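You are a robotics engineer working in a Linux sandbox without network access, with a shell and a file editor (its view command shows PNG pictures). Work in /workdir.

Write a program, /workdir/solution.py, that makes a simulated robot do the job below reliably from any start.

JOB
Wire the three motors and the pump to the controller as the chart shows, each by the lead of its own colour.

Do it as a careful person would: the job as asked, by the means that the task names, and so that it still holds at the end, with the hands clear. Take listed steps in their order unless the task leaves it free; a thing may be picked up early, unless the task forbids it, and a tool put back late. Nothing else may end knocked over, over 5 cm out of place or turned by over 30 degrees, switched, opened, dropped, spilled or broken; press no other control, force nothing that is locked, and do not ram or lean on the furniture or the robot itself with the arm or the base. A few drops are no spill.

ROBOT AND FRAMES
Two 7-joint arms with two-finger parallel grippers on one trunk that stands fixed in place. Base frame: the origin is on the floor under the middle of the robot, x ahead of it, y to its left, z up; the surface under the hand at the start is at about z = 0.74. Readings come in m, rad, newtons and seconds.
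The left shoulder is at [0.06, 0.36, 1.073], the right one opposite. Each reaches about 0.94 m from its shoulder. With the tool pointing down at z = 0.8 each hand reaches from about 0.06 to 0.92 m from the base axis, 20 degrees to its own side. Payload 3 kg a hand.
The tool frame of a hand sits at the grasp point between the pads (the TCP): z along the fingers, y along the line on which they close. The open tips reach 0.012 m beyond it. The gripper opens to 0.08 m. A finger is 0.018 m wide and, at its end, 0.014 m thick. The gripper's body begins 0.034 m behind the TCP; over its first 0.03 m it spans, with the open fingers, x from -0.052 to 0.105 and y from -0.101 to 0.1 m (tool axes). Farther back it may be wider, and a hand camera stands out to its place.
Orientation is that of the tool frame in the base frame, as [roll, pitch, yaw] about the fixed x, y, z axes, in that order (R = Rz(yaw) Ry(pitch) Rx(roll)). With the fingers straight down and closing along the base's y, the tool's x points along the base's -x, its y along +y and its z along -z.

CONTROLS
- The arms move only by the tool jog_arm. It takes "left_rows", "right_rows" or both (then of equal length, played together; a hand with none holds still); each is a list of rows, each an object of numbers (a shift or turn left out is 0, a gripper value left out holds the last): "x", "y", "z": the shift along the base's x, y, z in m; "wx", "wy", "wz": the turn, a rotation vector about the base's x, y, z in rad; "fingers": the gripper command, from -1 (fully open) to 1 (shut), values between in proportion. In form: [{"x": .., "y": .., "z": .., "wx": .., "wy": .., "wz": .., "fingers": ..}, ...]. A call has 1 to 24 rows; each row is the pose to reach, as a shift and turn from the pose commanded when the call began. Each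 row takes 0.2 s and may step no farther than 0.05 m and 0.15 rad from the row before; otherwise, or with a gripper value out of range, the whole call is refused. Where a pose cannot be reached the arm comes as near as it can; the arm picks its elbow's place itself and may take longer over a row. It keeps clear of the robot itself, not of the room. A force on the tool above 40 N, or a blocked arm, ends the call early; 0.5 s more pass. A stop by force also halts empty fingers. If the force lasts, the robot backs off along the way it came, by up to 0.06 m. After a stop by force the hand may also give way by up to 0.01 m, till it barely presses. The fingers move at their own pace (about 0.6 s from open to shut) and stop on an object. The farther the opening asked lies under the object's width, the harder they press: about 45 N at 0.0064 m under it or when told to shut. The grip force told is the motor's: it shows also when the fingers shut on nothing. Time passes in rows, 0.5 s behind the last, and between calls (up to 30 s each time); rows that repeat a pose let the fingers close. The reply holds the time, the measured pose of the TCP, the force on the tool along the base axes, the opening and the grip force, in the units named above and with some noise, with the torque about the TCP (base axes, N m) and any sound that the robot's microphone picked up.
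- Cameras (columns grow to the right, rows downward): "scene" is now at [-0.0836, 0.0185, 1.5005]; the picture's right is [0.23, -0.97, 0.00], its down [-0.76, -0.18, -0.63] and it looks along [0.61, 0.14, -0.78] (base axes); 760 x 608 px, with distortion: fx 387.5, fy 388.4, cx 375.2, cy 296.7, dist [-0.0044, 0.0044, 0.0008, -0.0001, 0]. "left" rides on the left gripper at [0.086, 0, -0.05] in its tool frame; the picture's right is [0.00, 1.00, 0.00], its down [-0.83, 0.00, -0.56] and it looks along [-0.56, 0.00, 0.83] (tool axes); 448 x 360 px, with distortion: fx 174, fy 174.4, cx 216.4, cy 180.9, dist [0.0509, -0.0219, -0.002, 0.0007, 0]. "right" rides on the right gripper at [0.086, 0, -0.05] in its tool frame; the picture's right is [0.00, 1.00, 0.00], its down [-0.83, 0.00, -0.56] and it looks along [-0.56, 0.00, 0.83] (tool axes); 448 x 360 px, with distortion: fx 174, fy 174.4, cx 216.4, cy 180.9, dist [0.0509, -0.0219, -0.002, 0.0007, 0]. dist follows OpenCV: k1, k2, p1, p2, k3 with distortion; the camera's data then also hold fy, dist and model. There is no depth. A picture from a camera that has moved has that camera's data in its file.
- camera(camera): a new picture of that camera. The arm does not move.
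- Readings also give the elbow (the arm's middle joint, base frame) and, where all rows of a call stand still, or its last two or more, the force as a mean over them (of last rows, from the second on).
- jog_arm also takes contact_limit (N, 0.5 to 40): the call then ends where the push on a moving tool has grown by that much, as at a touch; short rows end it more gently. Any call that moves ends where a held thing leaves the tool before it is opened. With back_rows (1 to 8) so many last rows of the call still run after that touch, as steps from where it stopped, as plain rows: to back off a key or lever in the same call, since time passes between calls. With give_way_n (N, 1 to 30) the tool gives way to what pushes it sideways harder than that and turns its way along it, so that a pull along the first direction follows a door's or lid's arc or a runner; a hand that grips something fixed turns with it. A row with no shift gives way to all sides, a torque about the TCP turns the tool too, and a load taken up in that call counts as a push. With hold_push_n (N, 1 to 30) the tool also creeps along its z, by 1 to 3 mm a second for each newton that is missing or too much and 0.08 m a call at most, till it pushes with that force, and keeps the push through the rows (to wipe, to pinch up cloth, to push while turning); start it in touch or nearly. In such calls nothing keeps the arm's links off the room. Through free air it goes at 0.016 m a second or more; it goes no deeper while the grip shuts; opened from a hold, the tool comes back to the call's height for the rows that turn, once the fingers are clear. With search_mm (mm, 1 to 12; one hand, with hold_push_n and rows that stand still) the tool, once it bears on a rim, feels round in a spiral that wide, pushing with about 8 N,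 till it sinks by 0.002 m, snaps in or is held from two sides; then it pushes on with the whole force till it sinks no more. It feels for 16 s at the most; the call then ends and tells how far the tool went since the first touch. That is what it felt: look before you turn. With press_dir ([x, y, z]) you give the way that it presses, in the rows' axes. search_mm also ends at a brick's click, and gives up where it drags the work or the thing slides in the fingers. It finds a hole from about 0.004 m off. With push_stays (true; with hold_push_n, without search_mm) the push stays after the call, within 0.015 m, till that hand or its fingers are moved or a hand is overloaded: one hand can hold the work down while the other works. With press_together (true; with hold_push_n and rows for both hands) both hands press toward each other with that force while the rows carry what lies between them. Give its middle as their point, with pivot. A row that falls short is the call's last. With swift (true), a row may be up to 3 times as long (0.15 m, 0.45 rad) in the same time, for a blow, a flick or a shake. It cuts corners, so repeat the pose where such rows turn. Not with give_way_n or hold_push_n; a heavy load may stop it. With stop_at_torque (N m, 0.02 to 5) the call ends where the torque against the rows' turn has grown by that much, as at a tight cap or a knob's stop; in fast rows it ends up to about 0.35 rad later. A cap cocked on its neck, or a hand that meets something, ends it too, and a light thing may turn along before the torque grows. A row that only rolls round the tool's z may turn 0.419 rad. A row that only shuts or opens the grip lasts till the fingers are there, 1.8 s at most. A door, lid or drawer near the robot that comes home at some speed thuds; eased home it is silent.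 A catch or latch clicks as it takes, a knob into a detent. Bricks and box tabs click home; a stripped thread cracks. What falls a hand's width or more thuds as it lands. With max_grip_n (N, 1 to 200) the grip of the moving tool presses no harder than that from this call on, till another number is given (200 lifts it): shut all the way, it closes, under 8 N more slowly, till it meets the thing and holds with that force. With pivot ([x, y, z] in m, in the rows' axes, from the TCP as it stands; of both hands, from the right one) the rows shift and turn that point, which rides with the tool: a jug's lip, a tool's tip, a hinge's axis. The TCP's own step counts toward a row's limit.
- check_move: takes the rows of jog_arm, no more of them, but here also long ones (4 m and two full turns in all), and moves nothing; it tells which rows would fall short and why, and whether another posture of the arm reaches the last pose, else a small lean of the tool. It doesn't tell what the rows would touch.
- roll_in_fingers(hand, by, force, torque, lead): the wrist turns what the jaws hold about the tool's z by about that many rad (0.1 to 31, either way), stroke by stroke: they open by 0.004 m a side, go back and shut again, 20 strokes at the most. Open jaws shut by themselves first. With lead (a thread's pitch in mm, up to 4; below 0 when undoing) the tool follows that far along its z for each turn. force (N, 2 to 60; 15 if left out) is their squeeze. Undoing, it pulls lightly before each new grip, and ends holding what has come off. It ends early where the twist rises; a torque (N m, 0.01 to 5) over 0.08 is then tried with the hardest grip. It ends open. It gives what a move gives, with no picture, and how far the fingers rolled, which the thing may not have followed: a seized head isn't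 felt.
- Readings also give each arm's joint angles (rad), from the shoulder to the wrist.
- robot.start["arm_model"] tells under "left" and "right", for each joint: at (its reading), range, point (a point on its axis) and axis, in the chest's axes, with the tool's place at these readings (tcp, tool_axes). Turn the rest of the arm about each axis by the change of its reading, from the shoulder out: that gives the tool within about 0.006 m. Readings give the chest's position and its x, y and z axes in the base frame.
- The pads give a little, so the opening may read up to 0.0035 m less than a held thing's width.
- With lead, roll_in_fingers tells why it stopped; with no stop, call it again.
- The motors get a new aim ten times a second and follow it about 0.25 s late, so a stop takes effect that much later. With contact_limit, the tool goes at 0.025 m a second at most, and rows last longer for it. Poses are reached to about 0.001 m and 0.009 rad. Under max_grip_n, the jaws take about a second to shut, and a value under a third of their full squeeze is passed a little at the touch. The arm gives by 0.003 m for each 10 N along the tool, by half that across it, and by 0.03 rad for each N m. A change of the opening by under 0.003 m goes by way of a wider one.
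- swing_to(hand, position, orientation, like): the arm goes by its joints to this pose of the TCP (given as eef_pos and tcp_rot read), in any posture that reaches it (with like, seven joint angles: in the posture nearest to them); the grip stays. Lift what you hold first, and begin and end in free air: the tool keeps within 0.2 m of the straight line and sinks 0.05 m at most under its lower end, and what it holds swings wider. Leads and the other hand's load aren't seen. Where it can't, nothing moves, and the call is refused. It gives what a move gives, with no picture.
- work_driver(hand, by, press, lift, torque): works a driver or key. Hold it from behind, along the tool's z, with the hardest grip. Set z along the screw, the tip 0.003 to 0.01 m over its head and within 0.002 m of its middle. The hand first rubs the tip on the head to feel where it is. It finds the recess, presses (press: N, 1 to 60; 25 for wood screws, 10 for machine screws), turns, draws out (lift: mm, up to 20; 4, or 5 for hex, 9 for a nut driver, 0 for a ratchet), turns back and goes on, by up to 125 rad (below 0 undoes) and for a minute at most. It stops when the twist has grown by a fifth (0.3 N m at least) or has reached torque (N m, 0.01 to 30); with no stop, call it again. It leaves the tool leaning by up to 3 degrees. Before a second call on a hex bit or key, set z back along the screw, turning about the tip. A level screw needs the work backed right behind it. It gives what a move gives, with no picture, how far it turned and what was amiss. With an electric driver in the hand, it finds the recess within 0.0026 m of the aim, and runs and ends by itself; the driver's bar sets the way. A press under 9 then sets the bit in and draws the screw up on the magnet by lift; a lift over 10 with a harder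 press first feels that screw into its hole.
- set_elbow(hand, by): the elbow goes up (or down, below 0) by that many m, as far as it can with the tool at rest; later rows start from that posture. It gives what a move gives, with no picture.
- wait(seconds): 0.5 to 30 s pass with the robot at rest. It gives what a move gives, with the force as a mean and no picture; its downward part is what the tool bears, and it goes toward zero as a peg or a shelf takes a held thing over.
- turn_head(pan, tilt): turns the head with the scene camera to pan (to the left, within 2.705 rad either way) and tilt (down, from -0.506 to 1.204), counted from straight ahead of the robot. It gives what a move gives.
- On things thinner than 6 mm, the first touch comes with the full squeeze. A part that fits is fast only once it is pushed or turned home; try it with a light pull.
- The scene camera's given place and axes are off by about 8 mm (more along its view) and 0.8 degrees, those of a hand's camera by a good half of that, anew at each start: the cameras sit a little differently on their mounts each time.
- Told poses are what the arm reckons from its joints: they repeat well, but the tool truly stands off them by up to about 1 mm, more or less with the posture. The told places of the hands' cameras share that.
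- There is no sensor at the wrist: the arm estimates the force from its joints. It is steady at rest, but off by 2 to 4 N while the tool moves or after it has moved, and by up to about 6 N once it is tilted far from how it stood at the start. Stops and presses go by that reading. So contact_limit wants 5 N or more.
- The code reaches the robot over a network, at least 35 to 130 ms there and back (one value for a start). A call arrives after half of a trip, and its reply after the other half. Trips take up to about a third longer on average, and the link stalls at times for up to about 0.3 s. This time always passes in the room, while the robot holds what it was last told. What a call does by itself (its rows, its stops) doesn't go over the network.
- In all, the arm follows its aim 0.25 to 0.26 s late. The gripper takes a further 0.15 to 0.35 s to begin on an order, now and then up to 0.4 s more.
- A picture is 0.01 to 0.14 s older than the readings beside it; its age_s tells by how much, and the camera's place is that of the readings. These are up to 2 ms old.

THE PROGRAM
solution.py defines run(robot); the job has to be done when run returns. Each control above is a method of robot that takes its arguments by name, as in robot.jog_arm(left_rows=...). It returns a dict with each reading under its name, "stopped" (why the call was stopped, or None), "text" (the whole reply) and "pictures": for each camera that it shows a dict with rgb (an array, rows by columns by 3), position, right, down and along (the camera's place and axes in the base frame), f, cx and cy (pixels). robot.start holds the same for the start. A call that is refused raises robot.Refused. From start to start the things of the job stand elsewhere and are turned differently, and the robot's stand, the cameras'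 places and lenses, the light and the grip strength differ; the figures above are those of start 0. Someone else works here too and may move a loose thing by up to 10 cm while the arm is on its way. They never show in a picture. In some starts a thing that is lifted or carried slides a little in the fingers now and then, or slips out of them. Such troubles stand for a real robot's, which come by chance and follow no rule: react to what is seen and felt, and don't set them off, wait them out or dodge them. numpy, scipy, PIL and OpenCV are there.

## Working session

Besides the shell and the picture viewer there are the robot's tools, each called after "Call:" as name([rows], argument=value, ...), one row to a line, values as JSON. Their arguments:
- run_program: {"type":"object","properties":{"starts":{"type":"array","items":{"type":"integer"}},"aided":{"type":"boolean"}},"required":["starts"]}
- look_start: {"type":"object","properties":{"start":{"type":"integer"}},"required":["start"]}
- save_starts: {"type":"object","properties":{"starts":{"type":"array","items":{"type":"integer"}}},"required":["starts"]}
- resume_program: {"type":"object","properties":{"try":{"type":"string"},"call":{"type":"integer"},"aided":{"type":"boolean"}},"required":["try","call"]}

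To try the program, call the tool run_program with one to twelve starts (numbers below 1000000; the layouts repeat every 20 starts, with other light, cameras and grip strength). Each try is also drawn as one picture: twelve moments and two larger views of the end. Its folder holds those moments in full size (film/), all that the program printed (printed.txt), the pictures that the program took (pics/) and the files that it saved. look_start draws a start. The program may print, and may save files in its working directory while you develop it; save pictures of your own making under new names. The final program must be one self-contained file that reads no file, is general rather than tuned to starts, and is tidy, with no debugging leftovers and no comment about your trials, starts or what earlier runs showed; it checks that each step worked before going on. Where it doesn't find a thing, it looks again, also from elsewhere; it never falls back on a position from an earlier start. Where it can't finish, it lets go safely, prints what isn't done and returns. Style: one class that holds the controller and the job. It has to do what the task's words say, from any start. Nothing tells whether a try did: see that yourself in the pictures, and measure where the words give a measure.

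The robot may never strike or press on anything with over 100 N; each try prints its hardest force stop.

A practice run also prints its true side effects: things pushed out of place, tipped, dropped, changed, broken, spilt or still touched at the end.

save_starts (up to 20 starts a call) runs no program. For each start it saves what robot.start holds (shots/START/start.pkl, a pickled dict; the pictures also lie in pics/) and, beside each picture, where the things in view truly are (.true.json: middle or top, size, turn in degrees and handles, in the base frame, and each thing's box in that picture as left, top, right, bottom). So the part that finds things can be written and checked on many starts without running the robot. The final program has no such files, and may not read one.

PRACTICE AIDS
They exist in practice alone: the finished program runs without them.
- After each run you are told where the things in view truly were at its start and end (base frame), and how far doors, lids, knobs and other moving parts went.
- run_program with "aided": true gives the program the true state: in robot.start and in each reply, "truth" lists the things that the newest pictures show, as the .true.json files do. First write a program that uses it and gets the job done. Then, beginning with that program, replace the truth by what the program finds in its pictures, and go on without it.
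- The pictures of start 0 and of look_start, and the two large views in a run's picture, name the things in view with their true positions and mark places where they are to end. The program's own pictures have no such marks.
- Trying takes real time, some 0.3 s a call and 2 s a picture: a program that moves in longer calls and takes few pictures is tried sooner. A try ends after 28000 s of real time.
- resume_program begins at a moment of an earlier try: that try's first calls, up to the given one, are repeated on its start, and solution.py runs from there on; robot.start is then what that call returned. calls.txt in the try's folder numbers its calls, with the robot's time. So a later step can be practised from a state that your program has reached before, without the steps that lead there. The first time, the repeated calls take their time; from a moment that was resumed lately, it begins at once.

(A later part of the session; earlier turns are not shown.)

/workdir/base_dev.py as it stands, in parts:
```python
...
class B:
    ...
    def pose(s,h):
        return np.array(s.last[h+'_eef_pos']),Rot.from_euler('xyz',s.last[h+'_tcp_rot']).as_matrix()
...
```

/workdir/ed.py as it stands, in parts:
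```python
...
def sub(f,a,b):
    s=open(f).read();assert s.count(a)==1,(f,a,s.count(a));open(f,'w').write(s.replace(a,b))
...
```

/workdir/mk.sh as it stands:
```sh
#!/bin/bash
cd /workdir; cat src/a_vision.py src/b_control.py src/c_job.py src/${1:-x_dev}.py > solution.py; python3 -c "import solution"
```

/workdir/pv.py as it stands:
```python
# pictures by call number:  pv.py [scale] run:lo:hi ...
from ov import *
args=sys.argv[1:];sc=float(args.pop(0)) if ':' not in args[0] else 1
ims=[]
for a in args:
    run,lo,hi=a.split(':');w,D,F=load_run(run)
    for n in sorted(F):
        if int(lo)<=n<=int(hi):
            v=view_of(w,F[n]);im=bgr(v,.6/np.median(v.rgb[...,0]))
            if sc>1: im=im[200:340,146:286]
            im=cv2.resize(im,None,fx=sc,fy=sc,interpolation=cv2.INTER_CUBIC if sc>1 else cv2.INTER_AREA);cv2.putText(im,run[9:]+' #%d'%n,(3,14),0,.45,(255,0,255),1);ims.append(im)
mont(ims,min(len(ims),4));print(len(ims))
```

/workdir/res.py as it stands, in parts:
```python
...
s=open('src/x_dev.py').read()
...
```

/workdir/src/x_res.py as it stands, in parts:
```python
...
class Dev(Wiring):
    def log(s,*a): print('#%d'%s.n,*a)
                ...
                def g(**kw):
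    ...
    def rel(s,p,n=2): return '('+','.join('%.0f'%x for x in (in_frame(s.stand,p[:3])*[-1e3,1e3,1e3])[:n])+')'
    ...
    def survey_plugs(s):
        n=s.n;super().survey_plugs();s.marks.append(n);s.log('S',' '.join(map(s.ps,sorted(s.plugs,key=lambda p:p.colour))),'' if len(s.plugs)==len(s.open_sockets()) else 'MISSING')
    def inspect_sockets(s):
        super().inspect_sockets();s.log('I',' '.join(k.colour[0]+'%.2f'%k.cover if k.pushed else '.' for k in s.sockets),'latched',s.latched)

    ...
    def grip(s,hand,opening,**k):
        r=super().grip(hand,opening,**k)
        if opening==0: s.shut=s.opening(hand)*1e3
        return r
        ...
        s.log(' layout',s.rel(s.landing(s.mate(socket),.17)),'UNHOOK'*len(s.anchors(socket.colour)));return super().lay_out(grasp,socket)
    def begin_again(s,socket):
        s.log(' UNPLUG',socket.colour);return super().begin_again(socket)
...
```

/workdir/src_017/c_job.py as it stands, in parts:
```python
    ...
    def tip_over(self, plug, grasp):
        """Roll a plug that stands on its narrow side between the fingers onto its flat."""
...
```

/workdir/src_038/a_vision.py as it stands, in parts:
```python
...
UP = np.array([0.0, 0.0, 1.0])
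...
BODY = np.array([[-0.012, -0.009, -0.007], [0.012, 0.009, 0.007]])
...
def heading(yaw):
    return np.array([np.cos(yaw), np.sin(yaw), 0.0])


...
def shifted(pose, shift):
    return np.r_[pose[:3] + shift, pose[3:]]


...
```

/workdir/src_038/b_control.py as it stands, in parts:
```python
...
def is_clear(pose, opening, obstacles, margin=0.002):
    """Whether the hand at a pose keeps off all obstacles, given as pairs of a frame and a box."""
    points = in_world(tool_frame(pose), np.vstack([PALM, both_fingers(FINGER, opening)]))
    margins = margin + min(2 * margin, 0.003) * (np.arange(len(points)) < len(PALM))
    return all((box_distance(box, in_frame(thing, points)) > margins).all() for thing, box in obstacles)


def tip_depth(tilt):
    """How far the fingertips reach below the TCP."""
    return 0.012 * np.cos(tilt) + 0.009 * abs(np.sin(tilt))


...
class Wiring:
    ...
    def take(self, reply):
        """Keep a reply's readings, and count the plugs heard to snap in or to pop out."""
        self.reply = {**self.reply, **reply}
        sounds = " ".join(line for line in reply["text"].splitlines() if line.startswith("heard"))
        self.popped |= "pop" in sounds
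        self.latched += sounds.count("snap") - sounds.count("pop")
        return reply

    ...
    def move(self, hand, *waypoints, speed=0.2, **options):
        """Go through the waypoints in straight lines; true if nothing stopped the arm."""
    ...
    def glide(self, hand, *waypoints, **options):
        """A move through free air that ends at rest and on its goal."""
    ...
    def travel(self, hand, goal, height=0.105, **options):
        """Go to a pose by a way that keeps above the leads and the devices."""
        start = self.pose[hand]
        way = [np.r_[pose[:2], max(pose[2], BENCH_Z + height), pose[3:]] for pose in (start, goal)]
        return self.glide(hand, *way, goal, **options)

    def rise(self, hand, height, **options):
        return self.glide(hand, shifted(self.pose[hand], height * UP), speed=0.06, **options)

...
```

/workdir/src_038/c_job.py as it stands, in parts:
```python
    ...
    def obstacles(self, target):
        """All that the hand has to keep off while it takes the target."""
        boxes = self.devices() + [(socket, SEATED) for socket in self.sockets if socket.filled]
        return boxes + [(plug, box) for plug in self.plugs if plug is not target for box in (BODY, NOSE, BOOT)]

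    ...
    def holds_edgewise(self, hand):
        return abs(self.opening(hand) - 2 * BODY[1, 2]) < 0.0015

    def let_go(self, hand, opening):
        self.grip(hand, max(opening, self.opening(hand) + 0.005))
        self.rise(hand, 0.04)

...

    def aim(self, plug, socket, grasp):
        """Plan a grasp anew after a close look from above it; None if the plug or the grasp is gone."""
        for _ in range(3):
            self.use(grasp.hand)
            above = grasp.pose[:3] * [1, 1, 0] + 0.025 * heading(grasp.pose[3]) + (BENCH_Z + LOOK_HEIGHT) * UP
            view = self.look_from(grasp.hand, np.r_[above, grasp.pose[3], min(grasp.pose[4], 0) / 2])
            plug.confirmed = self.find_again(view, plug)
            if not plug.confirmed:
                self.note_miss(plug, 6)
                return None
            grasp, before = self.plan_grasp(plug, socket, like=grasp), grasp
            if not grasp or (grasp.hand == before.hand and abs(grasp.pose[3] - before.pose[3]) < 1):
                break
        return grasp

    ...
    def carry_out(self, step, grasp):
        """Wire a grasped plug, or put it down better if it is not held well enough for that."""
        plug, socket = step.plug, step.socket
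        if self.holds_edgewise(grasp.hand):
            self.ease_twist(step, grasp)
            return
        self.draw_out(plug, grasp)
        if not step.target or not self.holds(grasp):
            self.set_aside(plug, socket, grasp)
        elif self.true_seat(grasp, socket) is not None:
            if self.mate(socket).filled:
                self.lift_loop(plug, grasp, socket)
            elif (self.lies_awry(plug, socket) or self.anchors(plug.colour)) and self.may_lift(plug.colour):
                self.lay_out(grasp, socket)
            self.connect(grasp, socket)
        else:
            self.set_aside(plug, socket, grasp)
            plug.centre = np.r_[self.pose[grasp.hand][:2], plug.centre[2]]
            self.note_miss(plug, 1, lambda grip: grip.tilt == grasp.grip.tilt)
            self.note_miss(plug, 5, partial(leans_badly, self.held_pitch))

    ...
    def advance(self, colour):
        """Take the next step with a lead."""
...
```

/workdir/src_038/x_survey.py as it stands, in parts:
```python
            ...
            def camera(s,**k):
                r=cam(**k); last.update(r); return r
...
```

View /workdir/v/z.png

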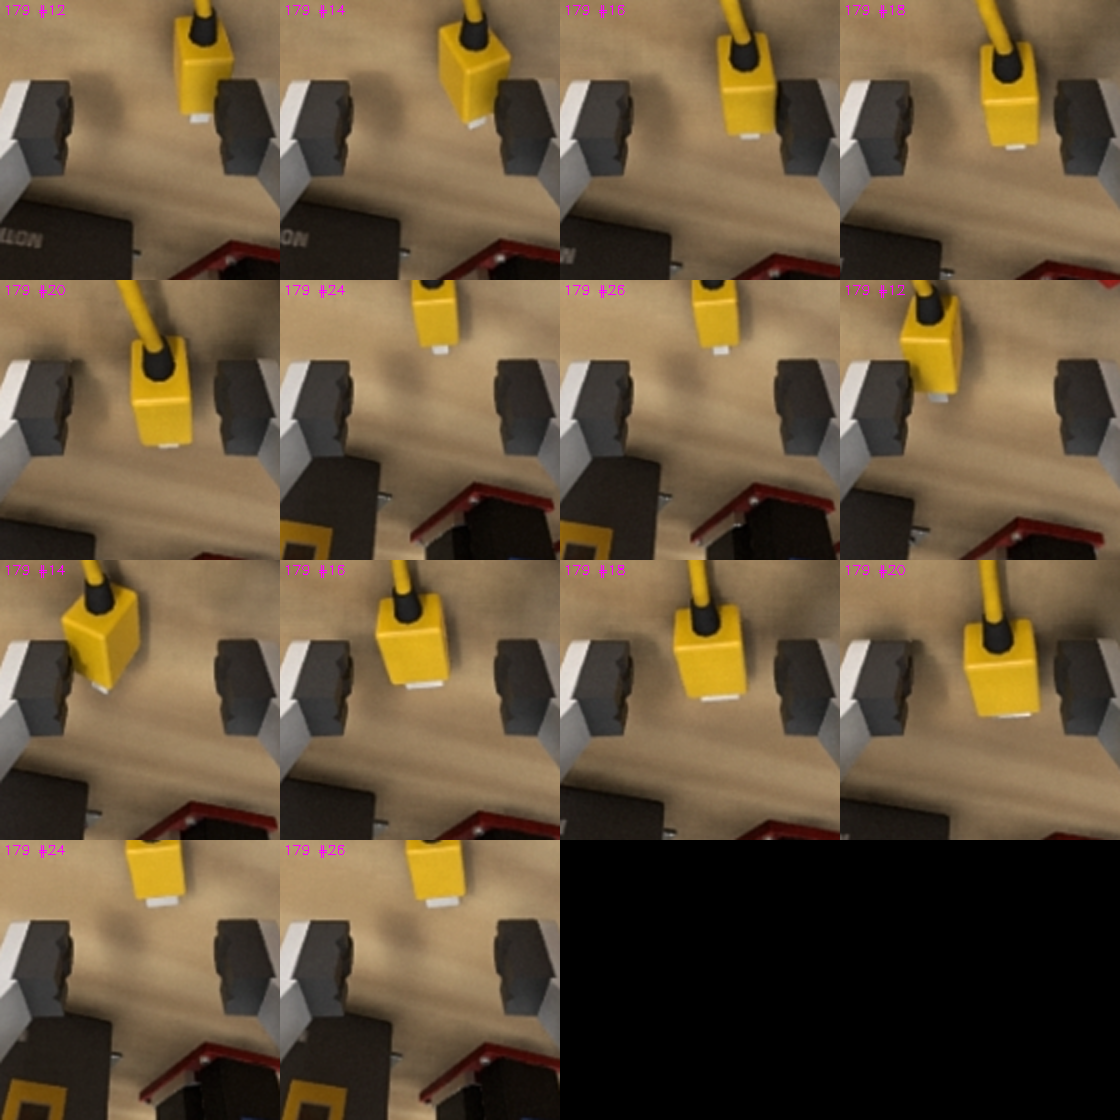

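```bash
cd /workdir && cat ed.py; grep "13\.[0-9]$" runs/{017_start39,017_start48,017_start50,025_start75,027_*,030_start135,032_start170,038_start188}/printed.txt | sed 's/runs.//; s/.printed.txt//' | cut -c1-110; echo; grep -h "FAILED 2[01]\|FAILED 19" runs/0[23]*/printed.txt | wc -l;  grep "FAILED 2[01]\|FAILED 19" runs/0[23]*/printed.txt | sed 's/runs.//; s/.printed.txt//' | cut -c1-110 | head -30
```

```text
import re
A,B,C,X='src/a_vision.py','src/b_control.py','src/c_job.py','src/x_dev.py'
def sub(f,a,b):
    s=open(f).read();assert s.count(a)==1,(f,a,s.count(a));open(f,'w').write(s.replace(a,b))
def meth(f,name,new):
    s=open(f).read()
    m=re.search(r'^    def %s\(.*?(?=^    def |^    # ---|^    @|^def |\Z)'%name,s,re.S|re.M);assert m,name
    open(f,'w').write(s[:m.start()]+(new.strip('\n')+'\n\n' if new else '')+s[m.end():])
017_start39:#96  grasp y R t0 ti0.12 c0.0 (132,-11) 13.3
017_start48:#151  grasp r L t0 ti0.27 c0.7 (202,-21) 13.4
017_start48:#166  grasp r L t0 ti0.12 c0.0 (145,-46) 13.4
017_start48:#176  grasp r L t0 ti0.12 c2.0 (151,-52) 13.4
017_start48:#201  grasp r L t0 ti0.00 fl5 c1.4 (124,79) 13.5
017_start48:#215  grasp r L t0 s-0.17 ti0.12 c2.9 (127,67) 13.5
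017_start48:#614  grasp r L t180 ti-0.30 fl5 c3.1 (133,26) 13.6
017_start48:#642  grasp r L t0 ti0.00 fl5 c9.9 (132,54) 13.4
017_start48:#653  grasp r L t0 ti0.12 fl5 c6.6 (128,46) 13.4
017_start48:#766  grasp r L t0 ti0.00 fl5 c2.0 (128,51) 13.5
017_start48:#781  grasp r L t0 ti0.00 fl5 c4.4 (127,45) 13.4
017_start50:#255  grasp b L t0 ti0.27 fl5 c3.7 (217,-3) 13.4
025_start75:#252  grasp r L t0 s-0.30 ti0.18 c1.6 (277,59) 13.8
025_start75:#290  grasp r L t0 ti0.05 fl5 c2.8 (162,144) 13.8
025_start75:#717  grasp g R t180 ti-0.30 c0.8 (239,-198) 13.4
025_start75:#745  grasp g R t0 ti0.18 c0.0 (138,-229) 13.6
025_start75:#774  grasp g R t0 ti0.18 c6.0 (138,-228) 13.4
025_start75:#802  grasp g R t0 ti0.18 c12.0 (137,-228) 13.4
025_start75:#826  grasp g R t0 ti0.18 c18.1 (137,-228) 13.4
025_start75:#847  grasp g R t0 ti0.18 c24.0 (137,-227) 13.4
025_start75:#1119  grasp g L t0 ti0.05 fl5 op24 c7.2 (113,-63) 13.8
025_start75:#1156  grasp g L t0 ti0.05 fl5 c2.1 (154,-12) 13.4
025_start75:#1219  grasp g R t0 ti0.18 c0.0 (150,-235) 13.4
025_start75:#1241  grasp g R t0 ti0.18 c0.1 (124,-230) 13.4
025_start75:#1306  grasp g R t0 ti0.18 c0.0 (218,-59) 13.4
025_start75:#1368  grasp y L t0 s-0.17 ti0.18 c2.7 e-20 (89,165) 13.4
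025_start75:#1457  grasp y L t0 ti0.18 c0.0 (152,-166) 13.4
025_start75:#1508  grasp y R t0 ti0.18 c1.8 (163,132) 13.8
025_start75:#1550  grasp y R t0 ti0.18 fl5 c2.7 (169,-84) 13.4
025_start75:#1585  grasp y R t0 ti0.18 c2.3 (126,-128) 13.8
027_start100:#396  grasp b L t180 ti-0.30 c0.8 (138,148) 13.5
027_start100:#419  grasp b L t0 ti0.18 c0.3 (137,242) 13.5
027_start100:#469  grasp b L t0 ti0.30 c0.8 (136,240) 13.5
027_start100:#547  grasp b L t180 ti-0.30 c0.8 (190,83) 13.5
027_start108:#71  grasp r L t0 s-0.30 ti0.05 fl5 op24 c5.5 e-10 (113,253) 13.4
027_start108:#545  grasp r L t0 ti0.18 fl5 c3.3 (132,14) 13.7
027_start108:#621  grasp r L t0 ti0.05 fl5 c1.7 (153,44) 13.4
027_start108:#637  grasp r L t0 ti0.18 c0.0 (148,211) 13.4
027_start108:#682  grasp r L t0 ti0.05 fl5 c2.4 (164,160) 13.4
027_start108:#700  grasp r L t0 ti0.05 fl5 c2.1 (164,5) 13.4
027_start108:#759  grasp r L t0 ti0.05 fl5 c1.8 (167,6) 13.2
027_start115:#245  grasp y L t0 ti0.18 c0.0 (176,29) 13.4
027_start115:#268  grasp y L t0 ti0.18 c0.0 (159,77) 13.4
027_start119:#95  grasp y R t0 ti0.18 c0.0 (136,-29) 13.5
027_start119:#111  grasp y R t0 ti0.18 c0.0 (122,54) 13.7
027_start119:#158  grasp y R t0 ti0.18 op24 c1.3 (213,-164) 13.5
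027_start119:#174  grasp y R t0 ti0.18 c0.0 (148,-185) 13.5
027_start119:#213  grasp y R t0 ti0.18 c0.0 (183,-2) 13.5
027_start119:#233  grasp y R t0 ti0.18 c0.0 (124,49) 13.5
027_start120:#614  grasp g R t0 ti0.18 c0.0 (162,-192) 13.3
027_start120:#634  grasp g R t0 ti0.18 c0.2 (125,-232) 13.3
027_start120:#648  grasp g R t0 ti0.30 c6.6 (126,-232) 13.3
027_start120:#691  grasp g R t0 ti0.18 c12.6 (124,-233) 13.3
027_start120:#707  grasp g R t0 ti0.18 c18.0 (123,-232) 13.3
027_start120:#723  grasp g R t0 ti0.30 c24.6 (124,-231) 13.3
027_start155:#181  grasp y R t180 ti-0.30 c1.2 (226,130) 13.7
027_start155:#301  grasp r L t0 ti0.18 c4.5 (123,-62) 13.7
027_start155:#323  grasp r L t0 ti0.18 c0.0 (183,-8) 13.7
030_start135:#249  grasp r L t90 s0.70 ti0.00 fl4 op52 c5.1 (151,-155) 13.7
030_start135:#287  grasp r L t0 ti0.05 fl5 c8.5 (156,-144) 13.3
032_start170:#386  grasp g R t0 ti0.18 fl5 c2.4 (205,-90) 13.4
038_start188:#223  grasp y R t0 ti0.18 c0.0 (173,-59) 13.5
038_start188:#248  grasp y R t0 ti0.18 c0.0 (143,56) 13.5
038_start188:#317  grasp y R t0 ti0.05 fl5 c2.7 (206,-114) 13.5
038_start188:#360  grasp y R t0 ti0.18 c0.0 (147,-161) 13.5
038_start188:#423  grasp y L t0 ti0.05 fl5 c1.9 (158,-212) 13.5

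20
026_start75:#63  grasp y R t180 ti-0.30 fl5 c3.0 (182,63) FAILED 21.4
026_start75:#390  grasp y L t0 ti0.18 c0.0 (122,38) FAILED 21.4
026_start75:#1273  grasp y R t180 ti-0.30 fl5 c5.0 (205,118) FAILED 19.6
027_start100:#489  grasp b L t0 ti0.18 op28 c0.8 (138,4) FAILED 21.3
027_start100:#498  grasp b L t0 ti0.18 op28 c3.9 (138,8) FAILED 20.3
027_start100:#591  grasp b L t0 ti0.05 fl5 c2.2 (154,134) FAILED 20.8
027_start108:#121  grasp r L t180 ti-0.30 c0.8 (176,189) FAILED 21.1
027_start108:#135  grasp r L t180 ti-0.30 c3.8 (177,188) FAILED 21.4
027_start108:#166  grasp r L t180 ti-0.30 c6.8 (175,187) FAILED 21.1
027_start108:#232  grasp r L t0 ti0.05 fl5 c2.2 (187,10) FAILED 21.4
027_start115:#331  grasp y R t0 ti0.05 fl5 c2.7 (175,67) FAILED 21.6
027_start115:#368  grasp y R t0 ti0.05 fl5 c5.5 (174,69) FAILED 21.5
027_start115:#395  grasp y R t0 ti0.05 fl5 c2.3 (166,113) FAILED 21.5
027_start115:#582  grasp y R t0 ti0.05 fl5 c2.7 (146,88) FAILED 20.4
027_start135:#598  grasp y R t180 ti-0.30 c1.0 (132,-40) FAILED 20.5
038_start179:#600  grasp y R t0 ti0.18 c0.9 (202,19) FAILED 21.1
038_start179:#611  grasp y R t0 ti0.05 fl5 c4.9 (201,21) FAILED 20.6
038_start179:#648  grasp y R t0 ti0.18 c1.5 (219,-12) FAILED 19.7
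038_start179:#707  grasp y R t0 ti0.18 c1.4 (222,-5) FAILED 21.1
038_start179:#746  grasp y R t0 ti0.18 c4.0 (223,-1) FAILED 21.1
```

```bash
cd /workdir && python3 - <<'E'
from ed import *
sub(C,'''    def aim(self, plug, socket, grasp):''','''    def tip_over(self, plug, grasp, side):
        """Tip a plug that is held on its narrow side by pressing on an upper edge, and grasp it anew."""
        hand, yaw, opening = grasp.hand, grasp.pose[3], 0.034
        across = side * heading(yaw + np.pi / 2)
        arc = [0.018 * (np.sin(angle) * across + np.cos(angle) * UP) for angle in np.linspace(-0.22, 0.9, 7)]
        foot = plug.centre + (BODY[1, 2] - opening / 2) * across + (BODY[0, 2] + tip_depth(0)) * UP
        edge, last = (np.r_[foot + point, yaw, 0] for point in (arc[0], arc[-1]))
        if not all(is_clear(pose, opening, self.obstacles(plug), 0) for pose in (edge, last, grasp.pose)):
            return
        self.grip(hand, opening)
        self.travel(hand, shifted(edge, 0.01 * UP), 0.042, speed=0.06)
        self.move(hand, shifted(edge, -0.0015 * UP), speed=0.008, contact_limit=8)
        self.move(hand, *(shifted(self.pose[hand], point - arc[0]) for point in arc), speed=0.02)
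        self.move(hand, shifted(grasp.pose, 0.015 * UP), grasp.pose, contact_limit=8)
        self.grip(hand, 0)

    def aim(self, plug, socket, grasp):''')
sub(C,'''        plug, socket = step.plug, step.socket
        if self.holds_edgewise(grasp.hand):''','''        plug, socket = step.plug, step.socket
        for side in (1, -1):
            if self.holds_edgewise(grasp.hand):
                self.tip_over(plug, grasp, side)
        if self.holds_edgewise(grasp.hand):''')
sub(X,'''    def begin_again(s,socket):''','''    def tip_over(s,p,g,side):
        n=s.n;super().tip_over(p,g,side);s.log(' TIP',side,'%.1f'%(s.opening(g.hand)*1e3) if s.n>n else 'no room')
    def begin_again(s,socket):''')
E
cat > /tmp/e.txt <<'E'
h=w.active;c='COL'
mv=w.move
def T(tag):
    r=w.robot.camera(camera=h)
    for t in r.get('truth',[]):
        if t['name']==c+' plug' and t['centre'][2]<.78: w.log('T',tag,w.rel(np.array(t['centre']),3),t.get('tilt'),t.get('foot_top_z'),np.round(w.reply[h+'_contact_force'],1),w.rel(w.pose[h],3))
to=w.tip_over
def tip(*a):
    w.move=lambda *a,**k:(mv(*a,**k),T(''))[0]
    to(*a);w.move=mv
w.tip_over=tip
w.let_go(h,0.034);w.survey_plugs();w.advance(c)
E
sed s/COL/yellow/ /tmp/e.txt | python3 res.py 038_start179 01000000 right
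```

```text
(no output)
```

Call:
resume_program(try="038_start179", call=147, aided=true)

```text
start 179: the program ran to its end; ended at 313 s after 60 calls; force stops 0; side effects: none; picture: runs/042_start179/film.png
truly, at the start (base frame, m): red lead middle [0.522, 0.223, 0.742]; red plug middle [0.454, 0.097, 0.747], turned 160.0 degrees; red plug middle [0.496, 0.082, 0.747], turned 160.0 degrees; blue lead middle [0.624, -0.187, 0.742]; blue plug middle [0.57, -0.061, 0.747], turned 27.0 degrees; blue plug middle [0.609, -0.041, 0.747], turned 27.0 degrees; yellow lead middle [0.661, 0.158, 0.769]; yellow plug middle [0.586, 0.044, 0.747], turned 160.0 degrees; yellow plug middle [0.628, 0.029, 0.747], turned 160.0 degrees; green lead middle [0.415, -0.124, 0.742]; green plug middle [0.439, 0.017, 0.747], turned -19.0 degrees; green plug middle [0.481, 0.003, 0.747], turned -19.0 degrees
truly, at the end (base frame, m): red lead middle [0.522, 0.223, 0.742]; red plug middle [0.454, 0.097, 0.747], turned 160.0 degrees; red plug middle [0.496, 0.082, 0.747], turned 160.0 degrees; blue lead middle [0.624, -0.187, 0.742]; blue plug middle [0.57, -0.061, 0.747], turned 27.0 degrees; blue plug middle [0.609, -0.041, 0.747], turned 27.0 degrees; yellow lead middle [0.547, -0.048, 0.769]; yellow plug middle [0.668, 0.064, 0.785], turned -89.0 degrees; green lead middle [0.414, -0.123, 0.742]; green plug middle [0.439, 0.017, 0.747], turned -19.0 degrees; green plug middle [0.481, 0.003, 0.747], turned -21.0 degrees; wiring chart middle [1.025, -0.021, 0.873], turned -92.0 degrees
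#14 S b(108,-71)120 b(69,-50)118 g(239,8)72 g(198,-7)68 r(224,88)-108 r(182,73)-112 y(127,49)26 
#21  grasp y R t0 ti0.18 c0.0 (131,50) 13.4
#24 T  (131,51,10) 85 [0.739, 0.761] [0.8 0.8 1.5] (120,41,40)
#27 T  (131,51,10) 85 [0.739, 0.761] [ 0.  -0.2  0.9] (120,41,40)
#29 T  (130,51,9) 90 [0.74, 0.758] [-0.4  0.1  6.9] (120,41,28)
#31 T  (135,59,10) 84 [0.739, 0.761] [ 1.1 -0.4  0.6] (129,57,22)
#33 T  (134,59,10) 84 [0.739, 0.761] [0.3 0.9 1.7] (131,50,15)
#34  TIP 1 13.2
#37 T  (130,52,10) 84 [0.739, 0.761] [1.1 0.2 1.7] (134,65,40)
#40 T  (130,52,10) 84 [0.739, 0.761] [0.9 2.2 1. ] (134,65,40)
#42 T  (130,53,9) 90 [0.74, 0.758] [-1.3  0.4  4.4] (134,65,28)
#44 T  (128,54,7) 90 [0.74, 0.754] [-0.4  0.2  2.1] (125,49,22)
#46 T  (128,54,7) 90 [0.74, 0.754] [0.5 0.1 1.3] (131,50,15)
#47  TIP -1 17.3
#58   push [1.7 -0.5 -0.3] f0.58[3.4 -0.1 0.4 -1] T[1.6 -1.1 0.7 0] q -0.5 0.5
#60 end
```

```bash
cd /workdir && cat > /tmp/e.txt <<'E'
h=w.active;c='COL'
w.let_go(h,0.034);w.inspect_sockets()
for k in w.sockets: k.pushed=k.filled
w.survey_plugs();w.advance(c)
E
sed s/COL/yellow/ /tmp/e.txt | python3 res.py 038_start179 11111111 right
```

```text
(no output)
```

Call:
resume_program(try="038_start179", call=124)

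```text
start 179: the program ran to its end; ended at 323 s after 79 calls; force stops 0; side effects: none; picture: runs/043_start179/film.png
truly, at the start (base frame, m): red lead middle [0.522, 0.223, 0.742]; red plug middle [0.454, 0.097, 0.747], turned 160.0 degrees; red plug middle [0.496, 0.082, 0.747], turned 160.0 degrees; blue lead middle [0.624, -0.187, 0.742]; blue plug middle [0.57, -0.061, 0.747], turned 27.0 degrees; blue plug middle [0.609, -0.041, 0.747], turned 27.0 degrees; yellow lead middle [0.661, 0.158, 0.769]; yellow plug middle [0.586, 0.044, 0.747], turned 160.0 degrees; yellow plug middle [0.628, 0.029, 0.747], turned 160.0 degrees; green lead middle [0.415, -0.124, 0.742]; green plug middle [0.439, 0.017, 0.747], turned -19.0 degrees; green plug middle [0.481, 0.003, 0.747], turned -19.0 degrees
truly, at the end (base frame, m): red lead middle [0.52, 0.222, 0.742]; red plug middle [0.454, 0.097, 0.747], turned 160.0 degrees; red plug middle [0.493, 0.08, 0.747], turned 168.0 degrees; blue lead middle [0.624, -0.187, 0.742]; blue plug middle [0.57, -0.061, 0.747], turned 27.0 degrees; blue plug middle [0.609, -0.041, 0.747], turned 27.0 degrees; yellow lead middle [0.508, -0.086, 0.757]; yellow plug middle [0.668, -0.17, 0.785], turned -90.0 degrees; yellow plug middle [0.554, 0.054, 0.747], turned -59.0 degrees; green lead middle [0.413, -0.125, 0.742]; green plug middle [0.439, 0.017, 0.747], turned -19.0 degrees; green plug middle [0.488, -0.004, 0.748], turned -26.0 degrees
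#33 I g0.00 y1.09 b0.00 g0.00 r0.02 y0.05 b0.00 r0.03 latched 8
#44 S b(109,-73)114 b(71,-53)114 g(198,-7)72 g(240,7)74 r(225,88)-108 r(186,70)-102 y(142,102)94/1.15 
#55  grasp y R t0 ti0.18 c0.0 (142,102) 13.2
#62  TIP 1 13.4
#70  TIP -1 13.2
#71  lay (125,34)
#79 end
```

Call:
resume_program(try="038_start179", call=206)

```text
start 179: the program ran to its end; ended at 457 s after 76 calls; force stops 0; side effects: none; picture: runs/044_start179/film.png
truly, at the start (base frame, m): red lead middle [0.522, 0.223, 0.742]; red plug middle [0.454, 0.097, 0.747], turned 160.0 degrees; red plug middle [0.496, 0.082, 0.747], turned 160.0 degrees; blue lead middle [0.624, -0.187, 0.742]; blue plug middle [0.57, -0.061, 0.747], turned 27.0 degrees; blue plug middle [0.609, -0.041, 0.747], turned 27.0 degrees; yellow lead middle [0.661, 0.158, 0.769]; yellow plug middle [0.586, 0.044, 0.747], turned 160.0 degrees; yellow plug middle [0.628, 0.029, 0.747], turned 160.0 degrees; green lead middle [0.415, -0.124, 0.742]; green plug middle [0.439, 0.017, 0.747], turned -19.0 degrees; green plug middle [0.481, 0.003, 0.747], turned -19.0 degrees
truly, at the end (base frame, m): red lead middle [0.522, 0.223, 0.742]; red plug middle [0.454, 0.097, 0.747], turned 160.0 degrees; red plug middle [0.496, 0.082, 0.747], turned 160.0 degrees; blue lead middle [0.624, -0.187, 0.742]; blue plug middle [0.57, -0.061, 0.747], turned 27.0 degrees; blue plug middle [0.609, -0.041, 0.747], turned 27.0 degrees; yellow lead middle [0.517, -0.029, 0.751]; yellow plug middle [0.668, 0.064, 0.785], turned -90.0 degrees; yellow plug middle [0.54, -0.21, 0.749], turned -69.0 degrees; green lead middle [0.415, -0.124, 0.742]; green plug middle [0.439, 0.017, 0.747], turned -19.0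 degrees; green plug middle [0.484, 0.002, 0.747], turned -19.0 degrees
#39 I g0.00 y0.00 b0.00 g0.00 r0.01 y1.10 b0.00 r0.03 latched 8
#49 S b(109,-72)116 b(71,-53)114 g(195,-8)72 g(239,7)72 r(183,72)-112 r(225,88)-108 y(184,-159)-78 
#59  grasp y R t0 ti0.18 c0.0 (185,-157) 13.2
#65  TIP 1 13.2
#68    ~ touch  (171,-158,30)
#71  TIP -1 13.2
#72  lay (145,-219)
#76 end
```

```bash
cd /workdir && sed s/COL/yellow/ /tmp/e.txt | python3 res.py 038_start188 11111111 right
```

```text
(no output)
```

Call:
resume_program(try="038_start188", call=223)

```text
start 188: the program ran to its end; ended at 442 s after 59 calls; force stops 0; side effects: none; picture: runs/045_start188/film.png
truly, at the start (base frame, m): red lead middle [0.493, 0.288, 0.743]; red plug middle [0.406, 0.175, 0.747], turned 151.0 degrees; red plug middle [0.445, 0.153, 0.747], turned 151.0 degrees; blue lead middle [0.528, -0.069, 0.742]; blue plug middle [0.557, 0.071, 0.747], turned -20.0 degrees; blue plug middle [0.598, 0.055, 0.747], turned -21.0 degrees; yellow lead middle [0.562, 0.362, 0.743]; yellow plug middle [0.557, 0.22, 0.747], turned -177.0 degrees; yellow plug middle [0.6, 0.223, 0.747], turned -173.0 degrees; green lead middle [0.436, -0.159, 0.742]; green plug middle [0.432, -0.016, 0.747], turned -7.0 degrees; green plug middle [0.476, -0.021, 0.747], turned -7.0 degrees
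truly, at the end (base frame, m): red lead middle [0.54, 0.281, 0.75]; red plug middle [0.364, 0.201, 0.747], turned -81.0 degrees; blue lead middle [0.528, -0.069, 0.742]; blue plug middle [0.557, 0.071, 0.747], turned -20.0 degrees; blue plug middle [0.598, 0.055, 0.747], turned -21.0 degrees; yellow lead middle [0.44, 0.01, 0.749]; yellow plug middle [0.618, -0.07, 0.785], turned -90.0 degrees; yellow plug middle [0.492, 0.164, 0.749], turned -3.0 degrees; green lead middle [0.496, -0.045, 0.758]; green plug middle [0.618, -0.18, 0.785], turned -90.0 degrees
#26 I g1.33 y1.10 b0.25 g1.32 r0.01 y0.11 b0.00 r1.22 latched 8
#29 S b(32,-55)68 b(74,-40)66 r(264,91)-174 y(170,-60)-24 
#36  grasp y L t0 ti0.18 c0.0 (173,-58) 13.5
#42  TIP 1 13.5
#50  TIP -1 13.5
#51  lay (145,54)
#59 end
```

```bash
cd /workdir && sed s/COL/blue/ /tmp/e.txt | python3 res.py 027_start100 11111111 left
```

```text
(no output)
```

Call:
resume_program(try="027_start100", call=419)

```text
start 100: the program ran to its end; ended at 794 s after 67 calls; force stops 0; side effects: none; picture: runs/046_start100/film.png
truly, at the start (base frame, m): red lead middle [0.493, 0.387, 0.743]; red plug middle [0.436, 0.263, 0.747], turned 170.0 degrees; red plug middle [0.464, 0.244, 0.748], turned 154.0 degrees; blue lead middle [0.591, -0.154, 0.742]; blue plug middle [0.543, -0.019, 0.747], turned 11.0 degrees; blue plug middle [0.587, -0.011, 0.747], turned 11.0 degrees; yellow lead middle [0.548, 0.271, 0.743]; yellow plug middle [0.61, 0.141, 0.747], turned -148.0 degrees; yellow plug middle [0.645, 0.168, 0.747], turned -145.0 degrees; green lead middle [0.41, 0.005, 0.741]; green plug middle [0.465, 0.137, 0.747], turned -32.0 degrees; green plug middle [0.503, 0.114, 0.747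], turned -32.0 degrees
truly, at the end (base frame, m): red lead middle [0.551, 0.25, 0.76]; red plug middle [0.668, 0.128, 0.785], turned -90.0 degrees; red plug middle [0.668, 0.399, 0.785], turned -88.0 degrees; blue lead middle [0.525, 0.139, 0.759]; blue plug middle [0.573, 0.288, 0.749], turned -58.0 degrees; blue plug middle [0.668, 0.056, 0.785], turned -90.0 degrees; yellow lead middle [0.545, 0.072, 0.76]; yellow plug middle [0.668, -0.07, 0.785], turned -91.0 degrees; yellow plug middle [0.668, 0.164, 0.785], turned -90.0 degrees; green lead middle [0.546, -0.043, 0.759]; green plug middle [0.668, 0.092, 0.785], turned -90.0 degrees; green plug middle [0.668, -0.179, 0.785], turned -91.0 degrees; wiring chart middle [0.927, 0.138, 0.873], turned -79.0 degrees
#28 I g1.38 y1.16 b1.44 g1.54 r1.24 y1.26 b0.00 r1.24 latched 8
#34 S b(135,245)56 
#42  grasp b L t0 ti0.18 c0.2 (137,242) 13.5
#50  TIP 1 13.5
#55    ~ touch  (144,254,31)
#58  TIP -1 13.5
#61  lay (125,159)
#67 end
```

```bash
cd /workdir && sed s/COL/green/ /tmp/e.txt | python3 res.py 027_start120 11111111 right
```

```text
(no output)
```

Call:
resume_program(try="027_start120", call=634)

```text
start 120: the program ran to its end; ended at 1218 s after 73 calls; force stops 0; side effects: none; picture: runs/047_start120/film.png
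truly, at the start (base frame, m): red lead middle [0.493, 0.387, 0.743]; red plug middle [0.436, 0.263, 0.747], turned 170.0 degrees; red plug middle [0.464, 0.244, 0.748], turned 154.0 degrees; blue lead middle [0.591, -0.154, 0.742]; blue plug middle [0.543, -0.019, 0.747], turned 11.0 degrees; blue plug middle [0.587, -0.011, 0.747], turned 11.0 degrees; yellow lead middle [0.548, 0.271, 0.743]; yellow plug middle [0.61, 0.141, 0.747], turned -148.0 degrees; yellow plug middle [0.645, 0.168, 0.747], turned -145.0 degrees; green lead middle [0.41, 0.005, 0.741]; green plug middle [0.465, 0.137, 0.747], turned -32.0 degrees; green plug middle [0.503, 0.114, 0.747], turned -32.0 degrees
truly, at the end (base frame, m): red lead middle [0.579, 0.221, 0.763]; red plug middle [0.668, 0.128, 0.785], turned -89.0 degrees; red plug middle [0.668, 0.399, 0.785], turned -89.0 degrees; blue lead middle [0.547, 0.145, 0.749]; blue plug middle [0.667, 0.289, 0.784], turned -88.0 degrees; blue plug middle [0.648, -0.014, 0.747], turned -113.0 degrees; yellow lead middle [0.562, 0.092, 0.76]; yellow plug middle [0.668, -0.07, 0.785], turned -91.0 degrees; yellow plug middle [0.668, 0.164, 0.785], turned -91.0 degrees; green lead middle [0.52, 0.056, 0.764]; green plug middle [0.559, -0.122, 0.749], turned 102.0 degrees; green plug middle [0.668, 0.092, 0.786], turned -90.0 degrees; wiring chart middle [0.927, 0.138, 0.873], turned -79.0 degrees
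#36 I g0.01 y1.12 b0.00 g1.45 r1.18 y1.15 b1.38 r1.20 latched 8
#41 S b(32,-125)-24 g(121,-237)-42 
#50  grasp g R t0 ti0.18 c0.1 (124,-232) 13.3
#58  TIP 1 13.3
#64  TIP -1 13.3
#65  lay (125,-228)
#73 end
```

```bash
cd /workdir && cat > /tmp/e.txt <<'E'
h=w.active;col='COL'
def T():
    r=w.robot.camera(camera=h)
    for t in r.get('truth',[]):
        if t['name']==col+' plug' and t['centre'][2]<.78: return '(%.0f,%.0f|%.0f)'%((np.array(t['centre'])-c)@side*1e3,(t['foot_top_z'][1]-.74)*1e3,w.reply[h+'_contact_force'][2])
p=w.pose[h].copy()
for sg in (1,-1):
    w.let_go(h,0.04)
    side=heading(p[3]+np.pi/2)*sg
    c=np.r_[p[:2],w.stand.centre[2]]+0.004*heading(p[3])
    def at(y,z): return np.r_[c+(y-0.02)*side+(z+0.012)*UP,p[3],0]
    w.glide(h,at(0.003,0.03),opening=0.04);o=[T()]
    w.glide(h,at(0.003,0.0168),speed=0.03);o+=[T()]
    a0=np.arctan2(18,-4);R=0.0172
    for a in np.linspace(a0,a0-1.1,9)[1:]:
        w.move(h,at(0.007+R*np.cos(a),R*np.sin(a)),speed=0.03);o+=[T()]
    w.rise(h,0.03);w.move(h,shifted(p,.02*UP),p,speed=.05);w.grip(h,0);w.log(sg,*o,w.opening(h))
E
sed s/COL/yellow/ /tmp/e.txt | python3 res.py 038_start188 11111111 right
```

```text
(no output)
```

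Call:
resume_program(try="038_start188", call=223, aided=true)

```text
start 188: the program ran to its end; ended at 408 s after 62 calls; force stops 0; side effects: ts yellow lead b is still touched; picture: runs/048_start188/film.png
truly, at the start (base frame, m): red lead middle [0.493, 0.288, 0.743]; red plug middle [0.406, 0.175, 0.747], turned 151.0 degrees; red plug middle [0.445, 0.153, 0.747], turned 151.0 degrees; blue lead middle [0.528, -0.069, 0.742]; blue plug middle [0.557, 0.071, 0.747], turned -20.0 degrees; blue plug middle [0.598, 0.055, 0.747], turned -21.0 degrees; yellow lead middle [0.562, 0.362, 0.743]; yellow plug middle [0.557, 0.22, 0.747], turned -177.0 degrees; yellow plug middle [0.6, 0.223, 0.747], turned -173.0 degrees; green lead middle [0.436, -0.159, 0.742]; green plug middle [0.432, -0.016, 0.747], turned -7.0 degrees; green plug middle [0.476, -0.021, 0.747], turned -7.0 degrees
truly, at the end (base frame, m): red lead middle [0.54, 0.281, 0.75]; red plug middle [0.364, 0.201, 0.747], turned -81.0 degrees; red plug middle [0.618, 0.4, 0.785], turned -90.0 degrees; blue lead middle [0.528, -0.069, 0.742]; blue plug middle [0.557, 0.071, 0.747], turned -20.0 degrees; blue plug middle [0.598, 0.055, 0.747], turned -21.0 degrees; yellow lead middle [0.425, -0.05, 0.75]; yellow plug middle [0.458, 0.051, 0.749], turned -70.0 degrees; green lead middle [0.496, -0.045, 0.757]; green plug middle [0.618, 0.092, 0.784], turned -90.0 degrees
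#31 1 (-0,18|1) (0,19|8) (2,20|9) (4,22|6) (5,22|5) (6,23|4) (5,18|-2) (5,18|-0) (5,18|-0) (5,18|-1) 0.0135
#62 -1 (-1,18|-1) (-1,18|6) (0,19|4) (2,21|7) (3,22|6) (5,23|5) (-3,20|0) (-5,18|0) (-5,18|2) (-5,18|1) 0.0135
#62 end
```

```bash
cd /workdir && sed s/COL/green/ /tmp/e.txt | python3 res.py 027_start120 11111111 right
```

```text
(no output)
```

Call:
resume_program(try="027_start120", call=634, aided=true)

```text
start 120: the program ran to its end; ended at 1167 s after 67 calls; force stops 1, the hardest at 45 N; side effects: none; picture: runs/049_start120/film.png
truly, at the start (base frame, m): red lead middle [0.493, 0.387, 0.743]; red plug middle [0.436, 0.263, 0.747], turned 170.0 degrees; red plug middle [0.464, 0.244, 0.748], turned 154.0 degrees; blue lead middle [0.591, -0.154, 0.742]; blue plug middle [0.543, -0.019, 0.747], turned 11.0 degrees; blue plug middle [0.587, -0.011, 0.747], turned 11.0 degrees; yellow lead middle [0.548, 0.271, 0.743]; yellow plug middle [0.61, 0.141, 0.747], turned -148.0 degrees; yellow plug middle [0.645, 0.168, 0.747], turned -145.0 degrees; green lead middle [0.41, 0.005, 0.741]; green plug middle [0.465, 0.137, 0.747], turned -32.0 degrees; green plug middle [0.503, 0.114, 0.747], turned -32.0 degrees
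truly, at the end (base frame, m): red lead middle [0.579, 0.221, 0.763]; red plug middle [0.668, 0.128, 0.785], turned -89.0 degrees; red plug middle [0.668, 0.399, 0.785], turned -89.0 degrees; blue lead middle [0.547, 0.145, 0.749]; blue plug middle [0.667, 0.289, 0.784], turned -88.0 degrees; blue plug middle [0.648, -0.014, 0.747], turned -112.0 degrees; yellow lead middle [0.562, 0.092, 0.76]; yellow plug middle [0.668, -0.07, 0.785], turned -91.0 degrees; yellow plug middle [0.668, 0.164, 0.785], turned -91.0 degrees; green lead middle [0.526, 0.062, 0.764]; green plug middle [0.556, -0.131, 0.749], turned 132.0 degrees; green plug middle [0.668, 0.092, 0.786], turned -90.0 degrees; wiring chart middle [0.927, 0.138, 0.873], turned -79.0 degrees
#34 1 (-0,18|-2) (1,18|6) (2,20|5) (3,22|5) (4,22|4) (6,23|2) (2,23|-1) (2,23|-1) (2,23|-1) (2,23|-0) 0.0209
#67    ~ the force on the tool passed its limit at 45 N (the readings  (124,-235,32)
#67 -1 (9,21|-2) (9,18|6) (9,18|7) (11,18|4) (13,18|5) (14,18|6) (17,18|6) (17,18|10) (17,18|10) (17,18|14) 0.0034
#67 end
```

```bash
cd /workdir && sed -i 's/mont(ims,min(len(ims),4))/mont(ims,min(len(ims),10 if 1<sc<1.5 else 4))/' pv.py && python3 pv.py 1.2 048_start188:0:90 049_start120:0:90
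```

```text
42
```

View /workdir/v/z.png

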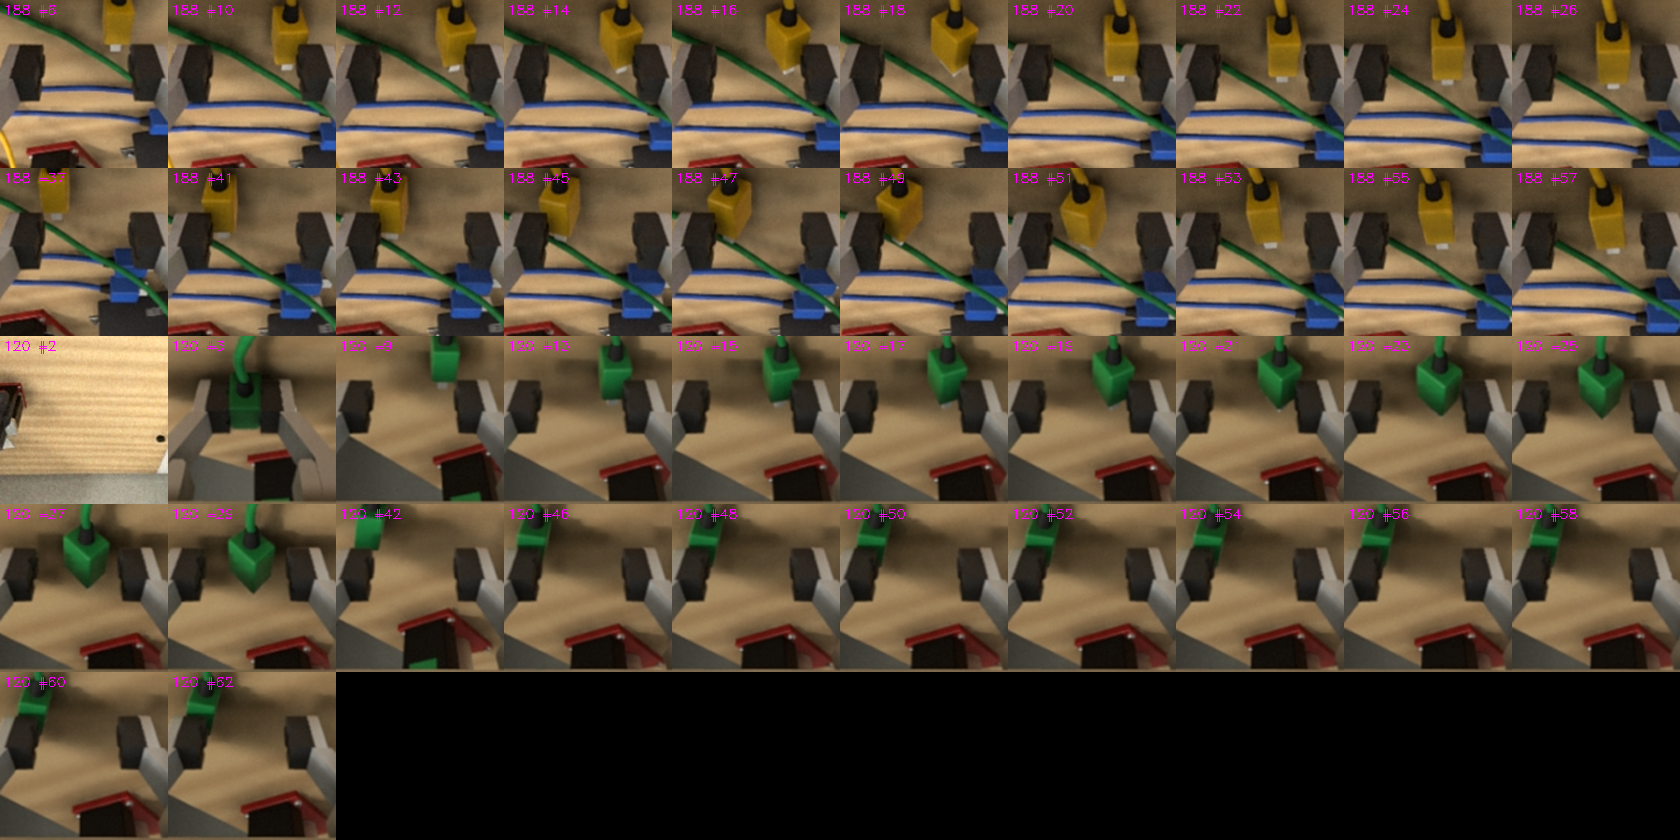

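```bash
cd /workdir && sed -n 75,100p src/a_vision.py; cat > /tmp/e.txt <<'E'
h=w.active;col='COL'
ta=tool_axes
globals()['tool_axes']=lambda p: Rotation.from_rotvec(heading(p[3])*(p[5] if len(p)>5 else 0)).as_matrix()@ta(p[:5])
def T():
    r=w.robot.camera(camera=h)
    for t in r.get('truth',[]):
        if t['name']==col+' plug' and t['centre'][2]<.78:
            w.last=np.array(t['centre']);return '(%.0f,%.0f|%.0f)'%((np.array(t['centre'])-c)@side*1e3,(t['foot_top_z'][1]-.74)*1e3,w.reply[h+'_contact_force'][2])
p=w.pose[h].copy()
c=np.r_[p[:2],w.stand.centre[2]]+0.004*heading(p[3])
for sg in (1,-1):
    w.let_go(h,0.034)
    side=heading(p[3]+np.pi/2)*sg;ph=.3
    u=np.array([np.cos(ph),-np.sin(ph)]);n=np.array([np.sin(ph),np.cos(ph)])
    def at(q,s):
        y,z=q-s*u+0.012*n
        return np.r_[c+y*side+z*UP,p[3],0,-sg*ph]
    def corner(th,back): return np.array([0.007+0.018*np.sin(th)-back*np.cos(th),0.018*np.cos(th)+back*np.sin(th)-0.0012])
    w.pose[h]=np.r_[w.pose[h],0]
    w.move(h,at(corner(0,0)+[0,.015],.007),opening=0.0);o=[T()]
    for th in (0,.3,.6,.9,1.2,1.57):
        w.move(h,at(corner(th,0),.007) if th<ph else at(corner(th,.014),-.007),speed=0.03);o+=[T()]
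    w.take(w.robot.wait(seconds=3))
    w.move(h,w.pose[h]+[0,0,.02,0,0,0]);o+=['up',T()]
    w.move(h,w.pose[h]*[1,1,1,1,1,0]+[0,0,.02,0,0,0],opening=.034);w.pose[h]=w.pose[h][:5];o+=[T()]
    w.take(w.robot.wait(seconds=3));o+=[T()]
    d=((w.last-c)@side)*side;c=c+d;p=shifted(p,d)
    w.move(h,shifted(p,.03*UP),p,contact_limit=8);w.grip(h,0);w.log(sg,*o,w.opening(h))
    if w.opening(h)>.015: break
E
sed s/COL/yellow/ /tmp/e.txt | python3 res.py 038_start188 11111111 right
```

```text
def tool_axes(pose):
    return turned(pose[3], -pose[4]) * [-1, 1, -1]


def shifted(pose, shift):
    return np.r_[pose[:3] + shift, pose[3:]]


def corners(box):
    return np.array(list(itertools.product(*box.T)))


def in_world(thing, points):
    return thing.centre + points @ thing.axes.T


def in_frame(thing, points):
    return (points - thing.centre) @ thing.axes


def nudged(thing, change):
    """A copy of a thing, shifted and turned by six numbers in its own axes."""
    axes = thing.axes @ Rotation.from_rotvec(change[3:]).as_matrix()
    return Record(**{**vars(thing), "centre": in_world(thing, change[:3]), "axes": axes})
```

Call:
resume_program(try="038_start188", call=223, aided=true)

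```text
start 188: the program ran to its end; ended at 415 s after 51 calls; force stops 0; side effects: ts yellow lead b is still touched; ts yellow lead is still touched; picture: runs/050_start188/film.png
truly, at the start (base frame, m): red lead middle [0.493, 0.288, 0.743]; red plug middle [0.406, 0.175, 0.747], turned 151.0 degrees; red plug middle [0.445, 0.153, 0.747], turned 151.0 degrees; blue lead middle [0.528, -0.069, 0.742]; blue plug middle [0.557, 0.071, 0.747], turned -20.0 degrees; blue plug middle [0.598, 0.055, 0.747], turned -21.0 degrees; yellow lead middle [0.562, 0.362, 0.743]; yellow plug middle [0.557, 0.22, 0.747], turned -177.0 degrees; yellow plug middle [0.6, 0.223, 0.747], turned -173.0 degrees; green lead middle [0.436, -0.159, 0.742]; green plug middle [0.432, -0.016, 0.747], turned -7.0 degrees; green plug middle [0.476, -0.021, 0.747], turned -7.0 degrees
truly, at the end (base frame, m): red lead middle [0.54, 0.281, 0.75]; red plug middle [0.364, 0.201, 0.747], turned -81.0 degrees; red plug middle [0.618, 0.4, 0.785], turned -90.0 degrees; blue lead middle [0.528, -0.069, 0.742]; blue plug middle [0.557, 0.071, 0.747], turned -20.0 degrees; blue plug middle [0.598, 0.055, 0.747], turned -21.0 degrees; yellow lead middle [0.433, -0.057, 0.749]; yellow plug middle [0.48, 0.047, 0.749], turned -102.0 degrees; green lead middle [0.496, -0.045, 0.758]; green plug middle [0.618, 0.092, 0.784], turned -90.0 degrees; green plug middle [0.618, -0.18, 0.785], turned -90.0 degrees
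#26 1 (-0,18|-0) (0,19|5) (3,21|4) (6,23|4) (10,22|3) (-7,20|0) (-2,18|-0) up (-2,18|-0) (-2,18|-2) (-2,18|-1) 0.0135
#51 -1 (0,18|-0) (-0,18|4) (2,21|4) (6,23|5) (9,22|6) (1,22|-0) (-6,19|1) up (-6,19|-0) (-6,19|-1) (-6,19|0) 0.0121
#51 end
```

```bash
cd /workdir && sed s/COL/green/ /tmp/e.txt | python3 res.py 027_start120 11111111 right
```

```text
(no output)
```

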